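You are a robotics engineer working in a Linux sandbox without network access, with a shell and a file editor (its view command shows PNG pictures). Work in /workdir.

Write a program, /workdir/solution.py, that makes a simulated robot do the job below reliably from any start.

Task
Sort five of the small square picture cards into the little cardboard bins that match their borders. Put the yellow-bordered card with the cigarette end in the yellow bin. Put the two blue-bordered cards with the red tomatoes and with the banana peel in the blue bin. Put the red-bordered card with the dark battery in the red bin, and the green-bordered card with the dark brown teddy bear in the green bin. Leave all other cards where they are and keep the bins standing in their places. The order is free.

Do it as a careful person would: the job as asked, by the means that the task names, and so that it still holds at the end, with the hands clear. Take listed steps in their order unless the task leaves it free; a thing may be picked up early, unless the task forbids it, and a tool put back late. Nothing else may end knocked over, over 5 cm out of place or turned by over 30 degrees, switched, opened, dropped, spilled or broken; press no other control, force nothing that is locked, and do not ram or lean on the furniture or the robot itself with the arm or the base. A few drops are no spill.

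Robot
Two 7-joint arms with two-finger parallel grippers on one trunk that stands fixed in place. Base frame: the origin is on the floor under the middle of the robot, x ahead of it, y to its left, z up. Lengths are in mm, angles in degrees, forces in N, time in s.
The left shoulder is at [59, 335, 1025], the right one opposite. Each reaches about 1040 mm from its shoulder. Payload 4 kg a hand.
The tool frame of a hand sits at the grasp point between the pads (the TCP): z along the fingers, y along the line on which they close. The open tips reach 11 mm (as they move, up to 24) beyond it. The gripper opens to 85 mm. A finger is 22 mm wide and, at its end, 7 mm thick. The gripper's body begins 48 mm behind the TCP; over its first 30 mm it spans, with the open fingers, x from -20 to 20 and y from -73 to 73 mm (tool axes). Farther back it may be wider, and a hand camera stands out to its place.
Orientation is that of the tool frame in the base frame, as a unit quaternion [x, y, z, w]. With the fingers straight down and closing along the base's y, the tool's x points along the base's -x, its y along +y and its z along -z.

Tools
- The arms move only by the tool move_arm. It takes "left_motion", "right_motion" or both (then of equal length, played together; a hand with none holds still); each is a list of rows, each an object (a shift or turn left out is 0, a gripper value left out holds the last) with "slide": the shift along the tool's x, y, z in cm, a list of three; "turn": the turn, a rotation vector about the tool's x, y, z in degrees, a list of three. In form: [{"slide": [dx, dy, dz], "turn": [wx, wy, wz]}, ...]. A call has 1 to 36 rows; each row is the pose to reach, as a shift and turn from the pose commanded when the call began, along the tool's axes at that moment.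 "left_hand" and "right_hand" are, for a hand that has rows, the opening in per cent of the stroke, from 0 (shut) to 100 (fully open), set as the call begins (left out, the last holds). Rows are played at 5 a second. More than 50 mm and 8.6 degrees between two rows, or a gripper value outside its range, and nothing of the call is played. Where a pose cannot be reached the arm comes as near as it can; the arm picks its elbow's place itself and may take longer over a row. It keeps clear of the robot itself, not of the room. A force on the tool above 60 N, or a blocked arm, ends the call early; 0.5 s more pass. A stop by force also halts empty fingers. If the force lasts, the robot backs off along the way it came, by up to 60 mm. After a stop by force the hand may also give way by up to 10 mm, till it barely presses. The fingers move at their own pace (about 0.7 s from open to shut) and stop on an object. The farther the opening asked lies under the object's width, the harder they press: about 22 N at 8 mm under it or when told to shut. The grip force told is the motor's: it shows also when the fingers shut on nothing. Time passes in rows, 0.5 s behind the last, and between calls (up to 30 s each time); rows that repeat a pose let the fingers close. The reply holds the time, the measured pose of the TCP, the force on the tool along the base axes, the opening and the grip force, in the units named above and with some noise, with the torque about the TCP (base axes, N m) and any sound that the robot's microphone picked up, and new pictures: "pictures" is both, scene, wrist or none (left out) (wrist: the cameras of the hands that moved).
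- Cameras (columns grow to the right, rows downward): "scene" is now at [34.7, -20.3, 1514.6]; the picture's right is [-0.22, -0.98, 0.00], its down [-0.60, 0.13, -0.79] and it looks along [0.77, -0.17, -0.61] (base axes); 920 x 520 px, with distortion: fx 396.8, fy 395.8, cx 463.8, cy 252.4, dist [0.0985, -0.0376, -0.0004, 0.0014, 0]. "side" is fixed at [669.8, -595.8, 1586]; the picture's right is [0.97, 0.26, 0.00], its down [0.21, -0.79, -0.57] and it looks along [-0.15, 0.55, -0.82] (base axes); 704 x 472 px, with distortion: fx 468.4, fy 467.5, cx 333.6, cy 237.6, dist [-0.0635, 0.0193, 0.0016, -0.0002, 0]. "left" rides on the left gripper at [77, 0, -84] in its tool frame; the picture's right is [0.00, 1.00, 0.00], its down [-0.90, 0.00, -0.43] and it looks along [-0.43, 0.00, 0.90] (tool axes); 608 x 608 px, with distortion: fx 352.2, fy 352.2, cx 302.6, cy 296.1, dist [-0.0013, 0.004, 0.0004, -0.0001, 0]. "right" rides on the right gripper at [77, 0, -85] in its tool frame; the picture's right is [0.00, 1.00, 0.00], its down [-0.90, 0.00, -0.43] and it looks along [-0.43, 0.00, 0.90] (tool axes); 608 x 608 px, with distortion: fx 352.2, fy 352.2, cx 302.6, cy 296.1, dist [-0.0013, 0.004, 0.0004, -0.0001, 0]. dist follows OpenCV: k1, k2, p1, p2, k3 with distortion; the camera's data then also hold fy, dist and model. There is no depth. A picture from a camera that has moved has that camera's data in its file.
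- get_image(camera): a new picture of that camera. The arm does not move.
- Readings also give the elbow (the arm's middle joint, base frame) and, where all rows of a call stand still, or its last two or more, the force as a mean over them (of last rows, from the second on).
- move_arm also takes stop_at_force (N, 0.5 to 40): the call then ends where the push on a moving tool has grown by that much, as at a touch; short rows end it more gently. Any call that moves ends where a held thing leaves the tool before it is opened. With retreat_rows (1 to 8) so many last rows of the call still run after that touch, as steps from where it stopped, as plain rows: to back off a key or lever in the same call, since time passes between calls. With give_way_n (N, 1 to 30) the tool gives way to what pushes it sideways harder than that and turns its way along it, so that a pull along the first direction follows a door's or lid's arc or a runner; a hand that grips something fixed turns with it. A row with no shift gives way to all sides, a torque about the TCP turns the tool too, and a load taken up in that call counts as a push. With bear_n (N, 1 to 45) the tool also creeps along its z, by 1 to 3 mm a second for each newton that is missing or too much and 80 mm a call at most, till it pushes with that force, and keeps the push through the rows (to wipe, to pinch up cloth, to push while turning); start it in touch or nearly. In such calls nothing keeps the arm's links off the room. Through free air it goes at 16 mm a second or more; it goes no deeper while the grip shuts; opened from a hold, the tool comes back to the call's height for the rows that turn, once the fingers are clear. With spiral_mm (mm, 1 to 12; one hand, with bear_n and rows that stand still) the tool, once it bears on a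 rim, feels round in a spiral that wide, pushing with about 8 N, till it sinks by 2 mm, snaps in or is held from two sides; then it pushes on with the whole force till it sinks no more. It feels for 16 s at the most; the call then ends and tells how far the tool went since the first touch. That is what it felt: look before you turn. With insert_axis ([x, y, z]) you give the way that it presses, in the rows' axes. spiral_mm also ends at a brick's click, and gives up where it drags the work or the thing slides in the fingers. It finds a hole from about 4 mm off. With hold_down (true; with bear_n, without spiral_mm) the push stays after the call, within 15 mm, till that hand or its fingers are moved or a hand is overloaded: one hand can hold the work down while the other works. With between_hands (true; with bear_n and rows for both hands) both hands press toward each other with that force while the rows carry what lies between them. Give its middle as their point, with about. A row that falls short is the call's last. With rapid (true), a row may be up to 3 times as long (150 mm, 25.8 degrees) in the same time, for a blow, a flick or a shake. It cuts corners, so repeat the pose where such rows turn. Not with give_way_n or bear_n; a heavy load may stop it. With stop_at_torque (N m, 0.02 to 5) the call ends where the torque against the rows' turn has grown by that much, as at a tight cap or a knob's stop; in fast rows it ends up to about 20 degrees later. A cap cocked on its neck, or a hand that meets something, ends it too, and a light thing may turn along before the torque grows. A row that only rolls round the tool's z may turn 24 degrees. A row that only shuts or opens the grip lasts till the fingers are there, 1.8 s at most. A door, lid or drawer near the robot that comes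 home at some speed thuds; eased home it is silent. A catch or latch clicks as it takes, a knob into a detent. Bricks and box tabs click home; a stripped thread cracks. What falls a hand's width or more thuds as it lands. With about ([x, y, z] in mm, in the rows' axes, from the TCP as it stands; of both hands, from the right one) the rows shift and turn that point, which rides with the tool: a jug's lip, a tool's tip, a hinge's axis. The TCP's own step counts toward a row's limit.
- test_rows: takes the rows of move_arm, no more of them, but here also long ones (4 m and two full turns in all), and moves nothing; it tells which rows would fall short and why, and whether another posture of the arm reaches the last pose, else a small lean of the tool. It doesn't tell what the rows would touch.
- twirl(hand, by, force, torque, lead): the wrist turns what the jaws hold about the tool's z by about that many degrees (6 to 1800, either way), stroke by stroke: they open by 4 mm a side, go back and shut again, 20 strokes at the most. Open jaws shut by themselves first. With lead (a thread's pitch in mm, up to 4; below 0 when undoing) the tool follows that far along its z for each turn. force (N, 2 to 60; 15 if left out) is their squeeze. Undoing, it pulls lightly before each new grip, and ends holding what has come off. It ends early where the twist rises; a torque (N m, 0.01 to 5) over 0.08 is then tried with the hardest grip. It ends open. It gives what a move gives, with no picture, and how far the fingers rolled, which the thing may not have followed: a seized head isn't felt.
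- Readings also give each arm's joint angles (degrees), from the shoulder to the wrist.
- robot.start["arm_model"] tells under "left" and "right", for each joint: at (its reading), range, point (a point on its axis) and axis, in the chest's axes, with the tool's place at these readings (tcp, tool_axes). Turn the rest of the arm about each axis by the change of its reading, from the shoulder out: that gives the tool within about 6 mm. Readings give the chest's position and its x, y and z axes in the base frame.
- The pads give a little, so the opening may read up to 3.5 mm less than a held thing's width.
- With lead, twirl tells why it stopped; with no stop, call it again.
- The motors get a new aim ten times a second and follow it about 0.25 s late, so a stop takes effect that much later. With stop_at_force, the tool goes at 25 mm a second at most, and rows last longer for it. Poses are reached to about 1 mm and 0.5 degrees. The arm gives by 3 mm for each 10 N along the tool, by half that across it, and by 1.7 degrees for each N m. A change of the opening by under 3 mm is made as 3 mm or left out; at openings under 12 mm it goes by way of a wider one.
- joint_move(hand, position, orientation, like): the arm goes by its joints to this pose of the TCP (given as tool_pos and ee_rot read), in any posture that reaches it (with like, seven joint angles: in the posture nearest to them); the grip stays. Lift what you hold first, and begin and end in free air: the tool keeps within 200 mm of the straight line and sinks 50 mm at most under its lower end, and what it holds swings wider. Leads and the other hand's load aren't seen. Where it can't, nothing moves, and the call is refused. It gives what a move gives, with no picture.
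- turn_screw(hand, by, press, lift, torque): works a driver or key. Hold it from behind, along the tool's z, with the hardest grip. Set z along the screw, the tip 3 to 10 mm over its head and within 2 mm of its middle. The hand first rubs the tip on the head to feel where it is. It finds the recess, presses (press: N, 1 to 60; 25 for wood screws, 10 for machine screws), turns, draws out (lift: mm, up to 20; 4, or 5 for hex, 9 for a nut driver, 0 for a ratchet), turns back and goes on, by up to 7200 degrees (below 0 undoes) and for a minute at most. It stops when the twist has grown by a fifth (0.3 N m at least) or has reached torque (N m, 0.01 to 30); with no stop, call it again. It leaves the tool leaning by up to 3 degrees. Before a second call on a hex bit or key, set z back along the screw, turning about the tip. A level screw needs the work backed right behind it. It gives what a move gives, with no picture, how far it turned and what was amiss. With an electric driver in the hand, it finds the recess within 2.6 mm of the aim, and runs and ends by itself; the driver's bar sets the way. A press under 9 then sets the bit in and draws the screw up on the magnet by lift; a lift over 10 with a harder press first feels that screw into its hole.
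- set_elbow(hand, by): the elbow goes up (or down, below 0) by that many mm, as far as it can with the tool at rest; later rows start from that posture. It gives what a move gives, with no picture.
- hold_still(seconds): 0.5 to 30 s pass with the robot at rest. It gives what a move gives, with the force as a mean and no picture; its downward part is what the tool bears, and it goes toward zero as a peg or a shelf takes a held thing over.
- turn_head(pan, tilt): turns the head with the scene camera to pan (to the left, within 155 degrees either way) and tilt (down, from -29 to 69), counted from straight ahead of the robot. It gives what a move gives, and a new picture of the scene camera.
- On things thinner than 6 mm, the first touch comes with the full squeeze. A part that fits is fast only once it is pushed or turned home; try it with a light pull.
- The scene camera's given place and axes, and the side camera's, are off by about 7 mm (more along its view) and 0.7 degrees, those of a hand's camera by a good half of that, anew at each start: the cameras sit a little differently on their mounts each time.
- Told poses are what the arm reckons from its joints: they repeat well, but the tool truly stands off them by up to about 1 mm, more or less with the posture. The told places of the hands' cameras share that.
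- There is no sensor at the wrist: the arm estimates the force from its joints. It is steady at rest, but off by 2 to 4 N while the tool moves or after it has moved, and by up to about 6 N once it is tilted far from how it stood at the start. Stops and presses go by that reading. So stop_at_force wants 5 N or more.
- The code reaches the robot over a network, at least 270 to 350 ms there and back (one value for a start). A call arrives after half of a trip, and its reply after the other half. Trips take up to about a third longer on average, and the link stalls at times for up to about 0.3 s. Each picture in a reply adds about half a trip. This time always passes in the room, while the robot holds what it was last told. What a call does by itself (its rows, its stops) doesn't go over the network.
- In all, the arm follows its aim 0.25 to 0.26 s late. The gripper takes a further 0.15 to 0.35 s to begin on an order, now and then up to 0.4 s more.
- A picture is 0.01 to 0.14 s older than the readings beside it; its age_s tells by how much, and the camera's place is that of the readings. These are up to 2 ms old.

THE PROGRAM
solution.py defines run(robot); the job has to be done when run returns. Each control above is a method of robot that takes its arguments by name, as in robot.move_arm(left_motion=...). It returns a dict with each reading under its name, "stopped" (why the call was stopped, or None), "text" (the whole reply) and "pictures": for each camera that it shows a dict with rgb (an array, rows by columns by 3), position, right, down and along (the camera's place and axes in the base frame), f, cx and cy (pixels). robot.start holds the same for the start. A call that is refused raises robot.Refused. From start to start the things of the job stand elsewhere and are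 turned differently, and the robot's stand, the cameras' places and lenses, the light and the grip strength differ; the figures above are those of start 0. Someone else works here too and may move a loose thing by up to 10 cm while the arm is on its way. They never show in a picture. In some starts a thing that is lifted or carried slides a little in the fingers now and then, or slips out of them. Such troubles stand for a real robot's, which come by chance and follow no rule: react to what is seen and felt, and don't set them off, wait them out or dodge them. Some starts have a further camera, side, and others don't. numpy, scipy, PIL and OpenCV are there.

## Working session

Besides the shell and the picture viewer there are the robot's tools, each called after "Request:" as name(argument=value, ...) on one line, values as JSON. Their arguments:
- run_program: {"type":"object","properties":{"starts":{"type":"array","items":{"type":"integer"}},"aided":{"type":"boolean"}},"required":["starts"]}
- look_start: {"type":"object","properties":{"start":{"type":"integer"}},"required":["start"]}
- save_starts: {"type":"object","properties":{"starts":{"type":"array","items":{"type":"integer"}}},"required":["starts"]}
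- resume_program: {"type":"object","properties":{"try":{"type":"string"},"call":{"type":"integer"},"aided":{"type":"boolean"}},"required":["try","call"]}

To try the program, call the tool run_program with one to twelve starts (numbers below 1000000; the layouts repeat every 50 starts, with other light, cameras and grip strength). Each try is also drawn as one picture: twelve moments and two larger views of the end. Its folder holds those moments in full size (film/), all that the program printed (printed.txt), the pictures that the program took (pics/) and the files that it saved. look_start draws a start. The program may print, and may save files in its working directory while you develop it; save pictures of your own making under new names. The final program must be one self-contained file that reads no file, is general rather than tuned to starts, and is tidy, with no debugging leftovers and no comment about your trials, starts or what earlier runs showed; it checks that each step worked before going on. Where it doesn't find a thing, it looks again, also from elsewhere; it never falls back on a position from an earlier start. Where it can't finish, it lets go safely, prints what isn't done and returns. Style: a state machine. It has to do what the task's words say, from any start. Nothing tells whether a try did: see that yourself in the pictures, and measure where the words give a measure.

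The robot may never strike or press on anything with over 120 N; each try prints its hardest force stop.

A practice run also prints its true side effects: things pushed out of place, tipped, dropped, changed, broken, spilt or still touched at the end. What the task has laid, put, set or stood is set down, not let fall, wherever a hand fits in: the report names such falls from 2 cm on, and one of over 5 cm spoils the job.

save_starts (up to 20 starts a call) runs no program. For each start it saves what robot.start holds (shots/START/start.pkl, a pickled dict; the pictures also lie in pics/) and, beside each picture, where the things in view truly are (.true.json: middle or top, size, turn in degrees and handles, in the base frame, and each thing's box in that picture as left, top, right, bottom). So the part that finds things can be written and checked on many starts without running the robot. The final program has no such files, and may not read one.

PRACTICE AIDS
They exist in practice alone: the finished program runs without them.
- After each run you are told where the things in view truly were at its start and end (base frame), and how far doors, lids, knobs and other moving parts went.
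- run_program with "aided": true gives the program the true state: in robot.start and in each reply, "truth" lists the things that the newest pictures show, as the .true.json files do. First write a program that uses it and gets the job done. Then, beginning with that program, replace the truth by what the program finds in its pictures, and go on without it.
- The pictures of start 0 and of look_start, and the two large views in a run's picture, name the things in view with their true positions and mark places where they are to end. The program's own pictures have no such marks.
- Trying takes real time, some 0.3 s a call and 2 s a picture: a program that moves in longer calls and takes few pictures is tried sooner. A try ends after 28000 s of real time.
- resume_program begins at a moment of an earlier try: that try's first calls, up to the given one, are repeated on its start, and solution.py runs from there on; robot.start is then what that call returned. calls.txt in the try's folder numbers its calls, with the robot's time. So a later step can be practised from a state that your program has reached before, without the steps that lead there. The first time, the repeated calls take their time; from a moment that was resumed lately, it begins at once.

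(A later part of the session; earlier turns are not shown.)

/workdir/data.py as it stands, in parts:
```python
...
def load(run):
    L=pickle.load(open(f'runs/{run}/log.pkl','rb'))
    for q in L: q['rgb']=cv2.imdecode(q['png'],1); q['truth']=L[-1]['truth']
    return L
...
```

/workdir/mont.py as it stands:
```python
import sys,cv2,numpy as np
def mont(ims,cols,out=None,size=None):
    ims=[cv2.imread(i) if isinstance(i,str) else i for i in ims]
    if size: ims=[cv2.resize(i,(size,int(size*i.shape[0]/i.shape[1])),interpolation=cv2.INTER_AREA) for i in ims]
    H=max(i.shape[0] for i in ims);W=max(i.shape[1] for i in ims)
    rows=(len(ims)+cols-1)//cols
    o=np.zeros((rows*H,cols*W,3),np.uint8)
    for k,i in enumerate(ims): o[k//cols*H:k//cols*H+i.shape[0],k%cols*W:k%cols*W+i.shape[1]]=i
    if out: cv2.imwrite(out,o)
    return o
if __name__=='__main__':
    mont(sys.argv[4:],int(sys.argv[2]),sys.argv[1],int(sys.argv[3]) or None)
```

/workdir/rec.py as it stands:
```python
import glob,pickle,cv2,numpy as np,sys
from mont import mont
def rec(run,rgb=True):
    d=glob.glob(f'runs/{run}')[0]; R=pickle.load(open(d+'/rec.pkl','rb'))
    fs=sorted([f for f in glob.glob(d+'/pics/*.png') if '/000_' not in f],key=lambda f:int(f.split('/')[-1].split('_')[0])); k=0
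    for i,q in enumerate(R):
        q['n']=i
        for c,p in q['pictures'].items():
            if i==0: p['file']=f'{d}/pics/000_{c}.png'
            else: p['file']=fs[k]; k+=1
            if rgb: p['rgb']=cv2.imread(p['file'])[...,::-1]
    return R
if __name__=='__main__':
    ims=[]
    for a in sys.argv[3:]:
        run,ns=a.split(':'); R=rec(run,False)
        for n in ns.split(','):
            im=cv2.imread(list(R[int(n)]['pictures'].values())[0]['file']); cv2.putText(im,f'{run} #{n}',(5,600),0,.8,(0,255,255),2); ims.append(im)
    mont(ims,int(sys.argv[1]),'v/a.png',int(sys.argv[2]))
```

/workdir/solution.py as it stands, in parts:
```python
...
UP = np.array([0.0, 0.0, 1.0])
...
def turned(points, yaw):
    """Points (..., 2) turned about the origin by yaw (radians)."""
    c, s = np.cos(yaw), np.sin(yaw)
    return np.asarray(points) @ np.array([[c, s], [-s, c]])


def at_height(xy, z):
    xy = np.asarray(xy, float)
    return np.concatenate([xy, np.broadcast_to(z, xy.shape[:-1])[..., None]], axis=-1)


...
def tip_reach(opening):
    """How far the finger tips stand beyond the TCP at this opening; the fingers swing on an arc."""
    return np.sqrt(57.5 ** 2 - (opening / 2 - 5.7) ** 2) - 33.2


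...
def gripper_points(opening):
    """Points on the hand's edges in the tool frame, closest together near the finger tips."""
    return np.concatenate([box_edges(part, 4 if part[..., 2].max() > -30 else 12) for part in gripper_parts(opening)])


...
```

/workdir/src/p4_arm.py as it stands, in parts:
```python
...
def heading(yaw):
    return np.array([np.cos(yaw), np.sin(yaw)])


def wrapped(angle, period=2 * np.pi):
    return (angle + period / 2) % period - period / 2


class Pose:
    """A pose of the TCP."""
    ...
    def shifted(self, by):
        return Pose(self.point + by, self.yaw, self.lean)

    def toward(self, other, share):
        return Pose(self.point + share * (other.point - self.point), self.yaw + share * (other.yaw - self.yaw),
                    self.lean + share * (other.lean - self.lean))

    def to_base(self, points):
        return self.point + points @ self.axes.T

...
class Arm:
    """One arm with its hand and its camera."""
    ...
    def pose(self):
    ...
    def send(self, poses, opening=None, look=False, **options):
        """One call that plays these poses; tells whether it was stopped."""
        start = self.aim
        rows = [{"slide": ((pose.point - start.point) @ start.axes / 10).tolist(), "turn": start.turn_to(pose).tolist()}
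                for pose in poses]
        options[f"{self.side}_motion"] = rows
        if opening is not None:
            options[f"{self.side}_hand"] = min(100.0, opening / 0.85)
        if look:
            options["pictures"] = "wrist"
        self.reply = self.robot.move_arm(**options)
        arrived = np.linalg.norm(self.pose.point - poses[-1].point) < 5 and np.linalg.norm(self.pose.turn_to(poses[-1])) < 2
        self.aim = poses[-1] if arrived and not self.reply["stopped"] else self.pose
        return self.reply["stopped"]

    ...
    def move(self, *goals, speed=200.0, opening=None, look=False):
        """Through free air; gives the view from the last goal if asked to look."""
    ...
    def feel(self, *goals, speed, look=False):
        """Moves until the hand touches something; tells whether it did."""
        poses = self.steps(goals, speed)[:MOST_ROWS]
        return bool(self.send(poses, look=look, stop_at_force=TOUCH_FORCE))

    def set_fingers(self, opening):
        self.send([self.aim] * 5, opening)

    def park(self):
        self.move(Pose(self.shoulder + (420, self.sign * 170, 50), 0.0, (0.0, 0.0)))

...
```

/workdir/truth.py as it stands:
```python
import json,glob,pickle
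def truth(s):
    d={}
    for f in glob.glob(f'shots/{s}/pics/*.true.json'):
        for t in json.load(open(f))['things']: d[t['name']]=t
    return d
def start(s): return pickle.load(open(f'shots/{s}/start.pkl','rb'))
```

```bash
cd /workdir; grep -A8 -m1 '^SEARCH' runs/007_start6/log.txt | cut -c1-150; grep -A8 '#102 ' runs/007_start6/log.txt | cut -c1-150; sed -n '/#23 /,/#40 /p' runs/007_start4/log.txt | cut -c1-150; grep -B8 -A3 '#33 ' runs/007_start5/log.txt | cut -c1-180; python rec.py 4 400 007_start6:14,15,16,103 007_start3:3,4,5,6
```

```text
SEARCH ['cigarette end']
   #16 t65.3 l n6 [701.3, 188.0, 967.2] yaw -13 lean [7.8, -1.7] err [-0.9, 0.2, -0.5] 0.3 op 25.3 0.2 F 1.9 PIC 
     bin yellow [793.6, 165.5] 273 [0.6, 1.5]
     cards [('ban', 0.98, [0.9, 1.0]), ('tom', 0.98, [0.7, 1.1]), ('ted', 0.96, [1.2, 1.2])]
   #17 t67.4 l n2 [735.1, 178.3, 967.2] yaw -13 lean [7.8, -1.8] err [-0.1, -0.6, -0.1] 0.2 op 25.5 0.0 F 1.0 PIC 
     bin yellow [793.5, 165.1] 273 [0.5, 1.1]
     cards [('ban', 0.98, [1.1, 0.8]), ('ted', 0.96, [0.5, 1.2])]
   #18 t69.6 l n4 [652.6, 157.3, 967.2] yaw -16 lean [7.7, -2.2] err [-1.1, -0.6, -0.6] 0.3 op 25.3 0.1 F 1.3 PIC 
     cards [('ban', 0.98, [0.5, 0.3]), ('ted', 0.95, [-0.1, 0.4])]
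   #102 t359.1 l n13 [841.1, 360.6, 853.3] yaw 80 lean [11.6, 2.6] err [-12.9, -1.8, 0.2] 19.2 op 22.4 0.0 F 1.2 PIC stopped in row 10 (left hand): th
RECOVER ['tomato']
SEARCH ['tomato']
   #103 t362.0 l n10 [769.5, 353.1, 967.0] yaw 2 lean [8.0, 0.3] err [-0.0, -0.1, 0.7] 0.3 op 25.5 0.0 F 1.3 PIC 
     bin blue [843.4, 357.6] 79 [2.4, -0.4]
     bin yellow [793.4, 164.4] 272 [0.4, 0.4]
     cards []
   #104 t363.8 l n2 [781.6, 356.1, 967.0] yaw 2 lean [8.0, 0.3] err [-0.7, 0.4, -0.3] 0.2 op 25.5 0.0 F 1.2 PIC 
     bin blue [842.4, 358.6] 80 [1.4, 0.6]
   #23 t83.3 r n5 [796.8, -416.3, 967.8] yaw -6 lean [11.9, -1.4] err [0.6, 0.7, 0.6] 0.3 op 85.3 0.0 F 1.3 PIC 
     cards [('ted', 0.97, [-1.8, 1.0]), ('tom', 0.69, [195.6, -657.9]), ('ban', 0.6, [220.4, -571.6])]
   #24 t86.5 r n7 [627.3, -291.3, 971.7] yaw 4 lean [8.0, 0.6] err [0.2, 0.1, 0.6] 0.4 op 85.3 0.0 F 1.0 PIC 
     bin green [688.1, -284.3] 76 [-0.9, 1.7]
     cards [('ted', 0.63, [-331.3, -49.3])]
   #25 t89.1 r n6 [515.0, -162.9, 971.7] yaw 20 lean [7.5, 2.8] err [-0.1, -0.2, 0.9] 0.3 op 85.3 0.0 F 0.6 PIC 
     cards []
   #26 t91.6 r n5 [653.5, -158.9, 971.7] yaw 16 lean [7.7, 2.2] err [0.4, 0.4, -0.5] 0.1 op 85.3 0.1 F 1.1 PIC 
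     bin green [688.2, -284.6] 76 [-0.8, 1.4]
     cards [('bat', 0.99, [-2.4, 0.4])]
   #27 t94.3 r n5 [805.1, -153.2, 964.3] yaw 14 lean [15.6, 3.7] err [0.2, 1.1, 0.4] 0.2 op 85.3 0.1 F 1.9 PIC 
     bin red [828.4, -71.5] 210 [0.4, 2.5]
     bin green [687.4, -286.0] 76 [-1.6, -0.0]
     cards [('ban', 0.69, [222.0, -571.7]), ('bat', 0.63, [342.1, -283.2]), ('bat', 0.63, [331.1, -143.9]), ('tom', 0.51, [197.6, -658.0])]
   #28 t98.7 r n14 [479.8, -500.0, 1074.7] yaw 0 lean [0.0, 0.0] err [-0.1, 0.1, 0.2] 0.2 op 85.3 0.0 F 1.1  
   #29 t102.3 l n10 [510.9, 162.7, 967.2] yaw -20 lean [7.5, -2.8] err [0.6, -0.9, 0.8] 0.6 op 35.4 0.0 F 0.6 PIC 
     bin yellow [669.6, 181.3] 179 [-0.4, -1.7]
     cards [('cig', 0.79, [-0.6, -1.1])]
   #30 t104.8 l n5 [649.4, 158.4, 967.2] yaw -16 lean [7.7, -2.2] err [1.0, -0.7, -0.5] 0.5 op 35.4 0.0 F 1.7 PIC 
     bin yellow [670.4, 181.5] 178 [0.4, -1.5]
     cards [('tom', 0.99, [-0.8, -2.3]), ('ban', 0.99, [-0.6, -2.6]), ('bat', 0.98, [-0.4, -1.9]), ('cig', 0.82, [-0.5, -0.9])]
   #31 t107.5 l n5 [798.3, 153.1, 961.1] yaw -14 lean [13.6, -3.3] err [1.0, -1.7, -0.9] 0.4 op 35.4 0.0 F 1.8 PIC 
     bin yellow [670.5, 181.2] 179 [0.5, -1.8]
     cards [('tom', 0.99, [-0.2, -1.9]), ('bat', 0.99, [-1.0, -2.2]), ('ban', 0.98, [-0.1, -2.1])]
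   #32 t110.3 l n6 [608.9, 197.2, 967.2] yaw -14 lean [7.8, -1.9] err [1.0, -0.3, 0.1] 0.2 op 35.4 0.1 F 1.1 PIC 
     bin yellow [670.0, 181.9] 178 [0.0, -1.1]
     cards [('tom', 0.99, [-1.5, -2.0]), ('ban', 0.99, [-1.3, -2.3]), ('bat', 0.98, [-0.9, -1.7]), ('cig', 0.85, [-0.8, -0.9])]
   #33 t113.9 l n7 [507.5, 409.6, 967.2] yaw 10 lean [7.9, 1.4] err [2.1, -1.4, 2.0] 0.4 op 35.4 0.0 F 1.4 PIC 
     cards []
   #34 t117.0 l n5 [647.2, 412.0, 967.2] yaw 8 lean [7.9, 1.1] err [1.8, -1.6, 1.1] 0.3 op 35.4 0.1 F 1.4 PIC 
     cards [('ban', 0.99, [0.1, -1.5]), ('tom', 0.99, [0.2, -1.6])]
   #35 t119.8 l n5 [790.2, 413.8, 965.1] yaw 6 lean [9.9, 1.1] err [1.4, -1.7, 0.9] 0.5 op 35.4 0.1 F 1.7 PIC 
     bin blue [839.8, 438.2] 76 [0.8, -1.8]
     cards [('tom', 0.99, [0.1, -2.0]), ('ban', 0.98, [0.0, -1.8])]
   cpu 6.6
CHOOSE ['tomato']
   plan ('left', 0, 8, 0) 0.4 True
   cpu 2.8
APPROACH ['tomato']
   #36 t125.6 l n4 [738.8, 309.6, 947.2] yaw -2 lean [8.0, -0.2] err [1.4, -0.4, 0.1] 0.3 op 39.1 0.0 F 2.0 PIC 
     bin blue [839.1, 437.7] 75 [0.1, -2.3]
     bin yellow [670.2, 181.3] 178 [0.2, -1.7]
     cards [('tom', 0.99, [-0.4, -1.6]), ('ban', 0.99, [-0.4, -1.6]), ('cig', 0.63, [-1.8, -2.4])]
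   plan ('left', 0, 4, 0) 0.2 True
   cpu 3.4
ALIGN ['tomato']
   #37 t131.2 l n4 [803.9, 307.0, 850.4] yaw -12 lean [4.5, -0.8] err [0.4, -1.2, -0.8] 0.3 op 39.1 0.3 F 1.0  
      TRUTH tomato card [802.0, 309.0, 761.0] -> [844.0, 359.0, 761.0] 166.0 0
   #38 t134.5 l n12 [803.9, 307.0, 797.1] yaw -12 lean [3.9, -0.8] err [0.3, -0.4, -0.1] 0.3 op 39.1 0.0 F 2.7 PIC 
     cards []
CHOOSE ['tomato']
   plan ('left', 0, 8, 0) 3.4 True
   cpu 2.5
APPROACH ['tomato']
   #39 t139.4 l n5 [803.9, 307.0, 850.4] yaw -12 lean [4.5, -0.8] err [0.9, -0.2, -0.5] 0.2 op 39.1 0.0 F 2.0  
   #40 t141.9 l n4 [738.3, 310.0, 947.2] yaw -2 lean [8.0, -0.2] err [2.0, -2.7, -0.4] 0.6 op 39.1 0.1 F 1.7 PIC 
     cards [('tom', 0.98, [-0.6, -0.4])]
   plan ('left', -1, 16, -4) 2.3 True
   cpu 2.5
ALIGN ['tomato']
   #31 t114.5 l n7 [847.9, 248.6, 853.9] yaw -38 lean [12.7, -9.9] err [0.6, -0.2, 0.8] 0.3 op 39.6 0.1 F 3.3  
   #32 t117.7 l n12 [847.9, 248.6, 800.7] yaw -38 lean [12.5, -9.9] err [0.7, 0.0, 0.3] 0.2 op 39.6 0.0 F 2.7 PIC 
     cards [('tom', 0.89, [-0.4, -0.6])]
GRASP ['tomato']
   #33 t121.7 l n15 [848.1, 248.3, 778.7] yaw -38 lean [12.6, -9.9] err [1.0, -0.1, 4.7] 0.1 op 40.0 1.3 F 2.5  
CHOOSE ['tomato']
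   plan ('left', 2, 30, -4) 4.7 True
   cpu 2.1
```

View /workdir/v/a.png

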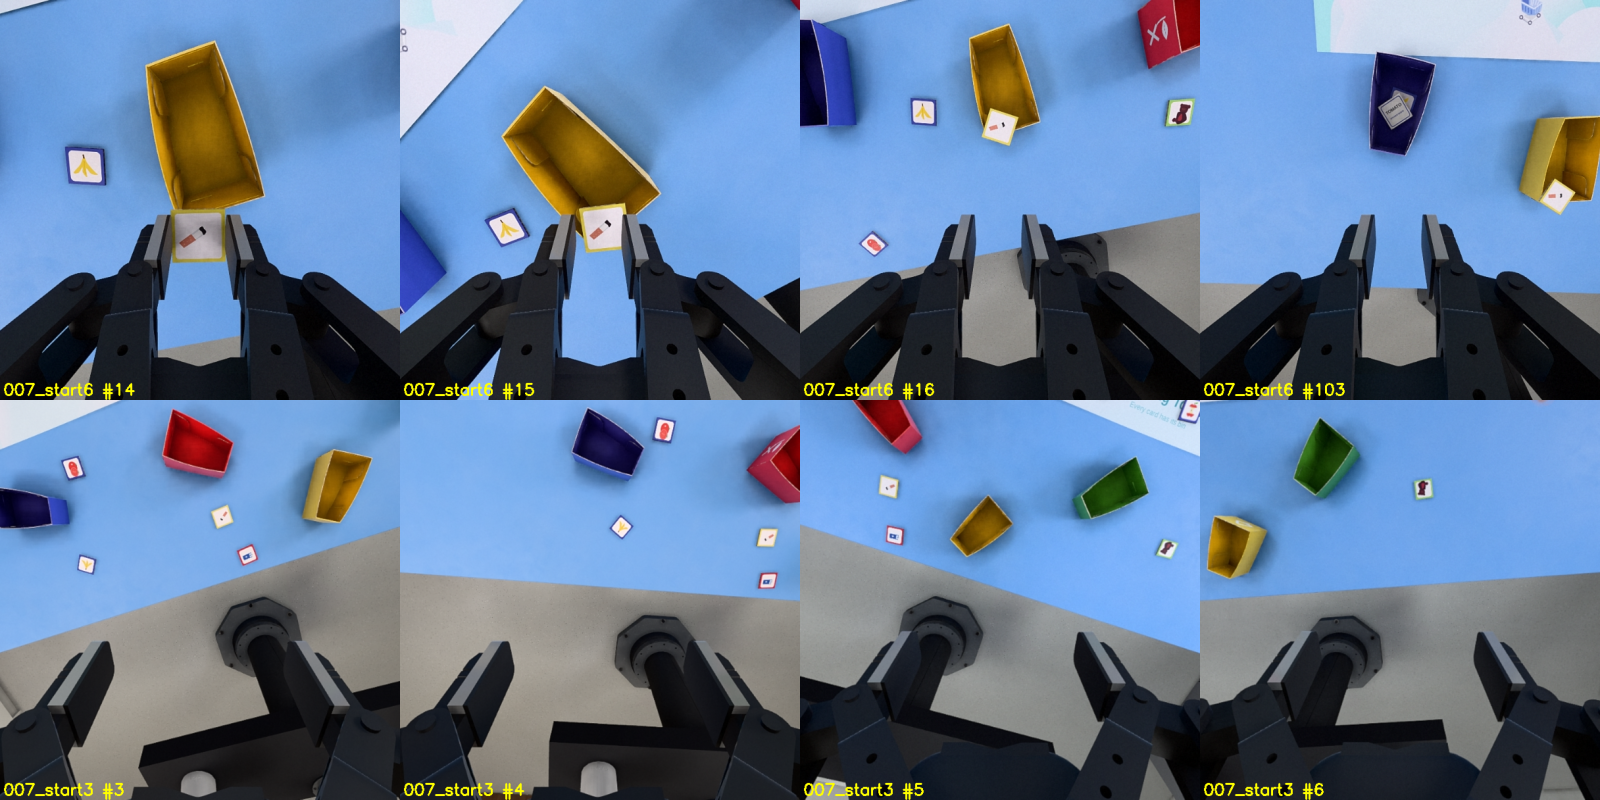

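```bash
cd /workdir; python - <<'EOF'
import pickle
R=pickle.load(open('runs/007_start5/rec.pkl','rb')); print(R[33]['text'][:900])
p='/workdir/src/p4_arm.py'; s=open(p).read()
s=s.replace('''        self.aim = poses[-1] if arrived and not self.reply["stopped"] else self.pose''','''        self.aim = self.pose.toward(poses[-1], 0.5 if arrived and not self.reply["stopped"] else 0.0)''')
open(p,'w').write(s)
EOF
cat src/p[1-5]*.py > solution.py; cat >> solution.py <<'EOF'

def run(robot):
    L=open('log.txt','w'); rng=np.random.default_rng(1)
    arms=[Arm(robot,s) for s in('left','right')]
    for a in arms: a.park()
    a=arms[0]
    def tr(rep):
        t=rep.get('truth') or []
        t=t['things'] if isinstance(t,dict) else t
        return next((x for x in t if x['name']=='tomato card'),None)
    c=tr(robot.start)
    def pose_for(c,deg,off):
        yaw=wrapped(np.radians(c['yaw']),np.pi/2)+off[2]
        p=Pose(np.zeros(3),yaw,np.radians(deg)*heading(yaw))
        pinch=p.axes@(-11*deg/(abs(deg)+7),0,tip_reach(30))
        return p.shifted(at_height(np.array(c['centre'][:2])+turned(off[:2],yaw)-pinch[:2],760-p.to_base(gripper_points(39))[:,2].min()))
    home=dict(c)
    for k in range(56):
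        deg=(0,2,6,8,12,20,-10)[k%7]; grip=(25,26.5)[k//7%2]; off=rng.normal(0,1,3)*(1,1,.02)
        a.move(pose_for(c,deg,off).shifted(UP*(60 if k==0 else 14)),opening=39,look=True); c=tr(a.reply) or c
        p=pose_for(c,deg,off)
        if np.linalg.norm(p.point-a.pose.point)>17: a.move(p.shifted(UP*14))
        t=a.feel(p.shifted(8*UP),p.shifted(-8*UP),speed=10); z=a.pose.point[2]
        a.set_fingers(grip); res='ok'; g=(a.opening,a.reply['left_grip_force'],round(a.pose.point[2]-z,1))
        if not a.holds_something: res='NOGRIP'
        else:
            q=pose_for(home,deg,off*0)
            try: a.move(p.shifted(UP*25),Pose(p.point+(0,15,25),p.yaw+.3,p.lean),Pose(p.point+(0,-15,20),p.yaw-.3,p.lean*.5),q.shifted(UP*25),q.shifted(UP*3),speed=40)
            except Interrupted as e: res='SLIP '+str(a.opening)
        a.set_fingers(39)
        print(k,deg,grip,t,g,res,file=L); L.flush()
EOF
python -c "
from truth import *
for s in range(12): 
    d=truth(s); c=d['tomato card']['centre']; print(s,c,min(round(((c[0]-v['centre'][0])**2+(c[1]-v['centre'][1])**2)**.5) for k,v in d.items() if k!='tomato card'))"
```

```text
t: 121.7
left_tool_pos: [849.1, 248.2, 783.4]
left_ee_rot: [0.935, -0.325, 0.131, 0.046]
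left_force: [-1.3, -0.3, 2.1]
left_ft_torque: [0.1, -0.04, 0.07]
left_opening: 40.0
left_grip_force: 1.3
left_joint angles: [-0.7, 78.4, -21.2, 18.9, 11.9, 70.5, 34.2]
left_elbow: [472.0, 340.9, 1112.0]
right_tool_pos: [478.6, -499.5, 1074.6]
right_ee_rot: [1.0, -0.001, -0.001, -0.002]
right_force: [2.6, -1.6, -1.8]
right_ft_torque: [0.55, 0.39, 0.08]
right_opening: 34.8
right_grip_force: 0.1
right_joint angles: [-35.6, 20.9, -20.1, 76.8, 6.9, 83.7, 15.9]
right_elbow: [177.2, -421.1, 1419.2]
left joints allow a turn about the tool's z of: [140.0, -210.0]
chest position: [-0.1, -0.0, 1024.7]
chest axes: [[1.0, 0.0, 0.0002], [0.0, 1.0, 0.0], [-0.0002, 0.0, 1.0]]
head pan, tilt: [-1.7, 34.3]
0 [590.0, 199.0, 761.0] 159
1 [801.0, 334.0, 761.0] 174
2 [680.0, 212.0, 761.0] 43
3 [840.0, 287.0, 761.0] 93
4 [802.0, 309.0, 761.0] 60
5 [851.0, 247.0, 761.0] 83
6 [633.0, 387.0, 761.0] 201
7 [673.0, 137.0, 761.0] 149
8 [706.0, 173.0, 761.0] 88
9 [732.0, 337.0, 761.0] 71
10 [647.0, 252.0, 761.0] 142
11 [573.0, 210.0, 761.0] 66
```

Request:
run_program(starts=[0,1], aided=true)

```text
start 0: the program ran to its end; ended at 854 s after 283 calls; force stops 0; side effects: none; picture: runs/008_start0/film.png
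truly, at the start (base frame, mm): cigarette end card middle [552.0, -166.0, 761.0], turned -10.0 degrees; yellow other-waste bin middle [651.0, 29.0, 785.0], turned -165.0 degrees; tomato card middle [590.0, 199.0, 761.0], turned 94.0 degrees; blue kitchen waste bin middle [721.0, 289.0, 785.0], turned 19.0 degrees; battery card middle [634.0, -169.0, 761.0], turned -68.0 degrees; red hazardous waste bin middle [793.0, -98.0, 785.0], turned -179.0 degrees; teddy card middle [746.0, -354.0, 761.0], turned 92.0 degrees; green recycling bin middle [722.0, -215.0, 785.0], turned -172.0 degrees; banana peel card middle [729.0, 31.0, 761.0], turned -23.0 degrees
truly, at the end (base frame, mm): cigarette end card middle [552.0, -166.0, 761.0], turned -10.0 degrees; yellow other-waste bin middle [651.0, 29.0, 785.0], turned -165.0 degrees; tomato card middle [590.0, 199.0, 761.0], turned 94.0 degrees; blue kitchen waste bin middle [721.0, 289.0, 785.0], turned 19.0 degrees; battery card middle [634.0, -169.0, 761.0], turned -68.0 degrees; red hazardous waste bin middle [793.0, -98.0, 785.0], turned -179.0 degrees; teddy card middle [746.0, -354.0, 761.0], turned 92.0 degrees; green recycling bin middle [722.0, -215.0, 785.0], turned -172.0 degrees; banana peel card middle [729.0, 31.0, 761.0], turned -23.0 degrees

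start 1: the program ran to its end; ended at 669 s after 247 calls; force stops 0; side effects: none; picture: runs/008_start1/film.png
truly, at the start (base frame, mm): cigarette end card middle [688.0, -172.0, 761.0], turned -169.0 degrees; yellow other-waste bin middle [640.0, -24.0, 785.0], turned 117.0 degrees; tomato card middle [801.0, 334.0, 761.0], turned 85.0 degrees; blue kitchen waste bin middle [790.0, 83.0, 785.0], turned -68.0 degrees; battery card middle [749.0, -136.0, 761.0], turned 99.0 degrees; red hazardous waste bin middle [780.0, -42.0, 785.0], turned -175.0 degrees; teddy card middle [617.0, -299.0, 761.0], turned 4.0 degrees; green recycling bin middle [834.0, -388.0, 785.0], turned -27.0 degrees; banana peel card middle [629.0, 307.0, 761.0], turned -92.0 degrees
truly, at the end (base frame, mm): cigarette end card middle [688.0, -172.0, 761.0], turned -169.0 degrees; yellow other-waste bin middle [640.0, -24.0, 785.0], turned 117.0 degrees; tomato card middle [802.0, 352.0, 775.0], turned 85.0 degrees; blue kitchen waste bin middle [790.0, 83.0, 785.0], turned -68.0 degrees; battery card middle [749.0, -136.0, 761.0], turned 99.0 degrees; red hazardous waste bin middle [780.0, -42.0, 785.0], turned -175.0 degrees; teddy card middle [617.0, -299.0, 761.0], turned 4.0 degrees; green recycling bin middle [834.0, -388.0, 785.0], turned -27.0 degrees; banana peel card middle [629.0, 307.0, 761.0], turned -92.0 degrees; score card middle [1000.0, 700.0, 760.0], its own corners [[958.0, 760.0, 760.0], [967.0, 634.0, 760.0], [1042.0, 639.0, 760.0], [1034.0, 766.0, 760.0]], 100% lying open
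```

```bash
cd /workdir; for s in 0 1; do wc -l runs/008_start$s/log.txt; grep -v 'True.*ok' runs/008_start$s/log.txt; head -14 runs/008_start$s/log.txt | tail -9; done
```

```text
56 runs/008_start0/log.txt
8 2 26.5 True (27.5, 3.9, np.float64(3.5)) SLIP 25.5
5 20 25 True (29.9, 10.8, np.float64(1.0)) ok
6 -10 25 True (29.9, 10.9, np.float64(1.2)) ok
7 0 26.5 True (29.9, 7.3, np.float64(0.8)) ok
8 2 26.5 True (27.5, 3.9, np.float64(3.5)) SLIP 25.5
9 6 26.5 True (29.9, 8.6, np.float64(1.0)) ok
10 8 26.5 True (29.9, 7.0, np.float64(0.8)) ok
11 12 26.5 True (29.9, 5.7, np.float64(1.0)) ok
12 20 26.5 True (29.9, 6.2, np.float64(0.9)) ok
13 -10 26.5 True (29.9, 7.0, np.float64(1.3)) ok
56 runs/008_start1/log.txt
0 0 25 True (25.2, 0.2, np.float64(1.1)) NOGRIP
6 -10 25 True (26.5, 2.6, np.float64(3.1)) NOGRIP
7 0 26.5 True (30.0, 7.2, np.float64(1.2)) SLIP 26.5
13 -10 26.5 True (27.2, 1.0, np.float64(2.8)) NOGRIP
20 -10 25 True (26.5, 2.2, np.float64(3.3)) NOGRIP
21 0 26.5 True (26.5, 0.8, np.float64(1.0)) NOGRIP
22 2 26.5 True (26.8, 0.3, np.float64(1.3)) NOGRIP
23 6 26.5 True (27.2, 0.1, np.float64(1.0)) NOGRIP
24 8 26.5 True (26.8, 0.1, np.float64(1.3)) NOGRIP
25 12 26.5 True (27.2, 0.2, np.float64(0.8)) NOGRIP
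26 20 26.5 True (26.5, 0.6, np.float64(1.2)) NOGRIP
27 -10 26.5 True (26.5, 0.2, np.float64(1.0)) NOGRIP
28 0 25 True (25.5, 0.2, np.float64(1.2)) NOGRIP
29 2 25 True (24.8, 0.3, np.float64(1.2)) NOGRIP
30 6 25 True (24.8, 0.3, np.float64(1.2)) NOGRIP
31 8 25 True (25.2, 0.3, np.float64(1.6)) NOGRIP
32 12 25 True (25.5, 0.8, np.float64(1.1)) NOGRIP
33 20 25 True (25.5, 0.5, np.float64(1.4)) NOGRIP
34 -10 25 True (24.8, 0.2, np.float64(1.0)) NOGRIP
35 0 26.5 True (27.2, 0.8, np.float64(1.0)) NOGRIP
36 2 26.5 True (26.5, 0.5, np.float64(1.0)) NOGRIP
37 6 26.5 True (26.8, 1.3, np.float64(1.3)) NOGRIP
38 8 26.5 True (26.8, 0.1, np.float64(1.0)) NOGRIP
39 12 26.5 True (27.2, 0.5, np.float64(1.2)) NOGRIP
40 20 26.5 True (26.5, 0.2, np.float64(1.3)) NOGRIP
41 -10 26.5 True (26.5, 0.1, np.float64(0.8)) NOGRIP
42 0 25 True (24.8, 0.9, np.float64(1.3)) NOGRIP
43 2 25 True (25.2, 0.9, np.float64(1.2)) NOGRIP
44 6 25 True (25.5, 0.5, np.float64(1.2)) NOGRIP
45 8 25 True (24.8, 0.0, np.float64(1.1)) NOGRIP
46 12 25 True (24.8, 0.4, np.float64(1.3)) NOGRIP
47 20 25 True (25.2, 0.2, np.float64(1.0)) NOGRIP
48 -10 25 True (25.2, 0.1, np.float64(1.0)) NOGRIP
49 0 26.5 True (26.5, 0.7, np.float64(0.8)) NOGRIP
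50 2 26.5 True (26.8, 0.4, np.float64(1.3)) NOGRIP
51 6 26.5 True (26.8, 0.1, np.float64(1.0)) NOGRIP
52 8 26.5 True (26.8, 0.5, np.float64(1.0)) NOGRIP
53 12 26.5 True (27.2, 0.5, np.float64(1.3)) NOGRIP
54 20 26.5 True (26.5, 0.2, np.float64(1.0)) NOGRIP
55 -10 26.5 True (26.5, 0.2, np.float64(1.1)) NOGRIP
5 20 25 True (30.0, 11.8, np.float64(1.1)) ok
6 -10 25 True (26.5, 2.6, np.float64(3.1)) NOGRIP
7 0 26.5 True (30.0, 7.2, np.float64(1.2)) SLIP 26.5
8 2 26.5 True (30.0, 6.5, np.float64(1.2)) ok
9 6 26.5 True (30.0, 7.0, np.float64(1.0)) ok
10 8 26.5 True (30.0, 7.1, np.float64(1.2)) ok
11 12 26.5 True (30.0, 7.2, np.float64(1.2)) ok
12 20 26.5 True (30.0, 6.8, np.float64(1.1)) ok
13 -10 26.5 True (27.2, 1.0, np.float64(2.8)) NOGRIP
```

```bash
cd /workdir; head -22 runs/008_start1/log.txt | cut -c1-60 | tr '\n' ';'; f=($(ls runs/008_start1/pics/*left.png)); python - "${f[1]}" "${f[2]}" "${f[7]}" "${f[8]}" "${f[21]}" "${f[22]}" "${f[23]}" "${f[27]}" <<'EOF'
import sys,cv2
from mont import mont
mont([cv2.imread(f)[220:480,170:430] for f in sys.argv[1:]],4,'v/a.png',380)
EOF
```

```text
0 0 25 True (25.2, 0.2, np.float64(1.1)) NOGRIP;1 2 25 True (30.0, 10.2, np.float64(1.0)) ok;2 6 25 True (30.0, 11.3, np.float64(1.0)) ok;3 8 25 True (30.0, 11.5, np.float64(1.0)) ok;4 12 25 True (30.0, 11.5, np.float64(0.9)) ok;5 20 25 True (30.0, 11.8, np.float64(1.1)) ok;6 -10 25 True (26.5, 2.6, np.float64(3.1)) NOGRIP;7 0 26.5 True (30.0, 7.2, np.float64(1.2)) SLIP 26.5;8 2 26.5 True (30.0, 6.5, np.float64(1.2)) ok;9 6 26.5 True (30.0, 7.0, np.float64(1.0)) ok;10 8 26.5 True (30.0, 7.1, np.float64(1.2)) ok;11 12 26.5 True (30.0, 7.2, np.float64(1.2)) ok;12 20 26.5 True (30.0, 6.8, np.float64(1.1)) ok;13 -10 26.5 True (27.2, 1.0, np.float64(2.8)) NOGRIP;14 0 25 True (30.0, 11.6, np.float64(1.2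)) ok;15 2 25 True (30.0, 11.4, np.float64(1.3)) ok;16 6 25 True (30.0, 12.0, np.float64(0.9)) ok;17 8 25 True (30.0, 11.5, np.float64(0.9)) ok;18 12 25 True (30.0, 11.6, np.float64(1.0)) ok;19 20 25 True (30.0, 11.2, np.float64(0.8)) ok;20 -10 25 True (26.5, 2.2, np.float64(3.3)) NOGRIP;21 0 26.5 True (26.5, 0.8, np.float64(1.0)) NOGRIP;
```

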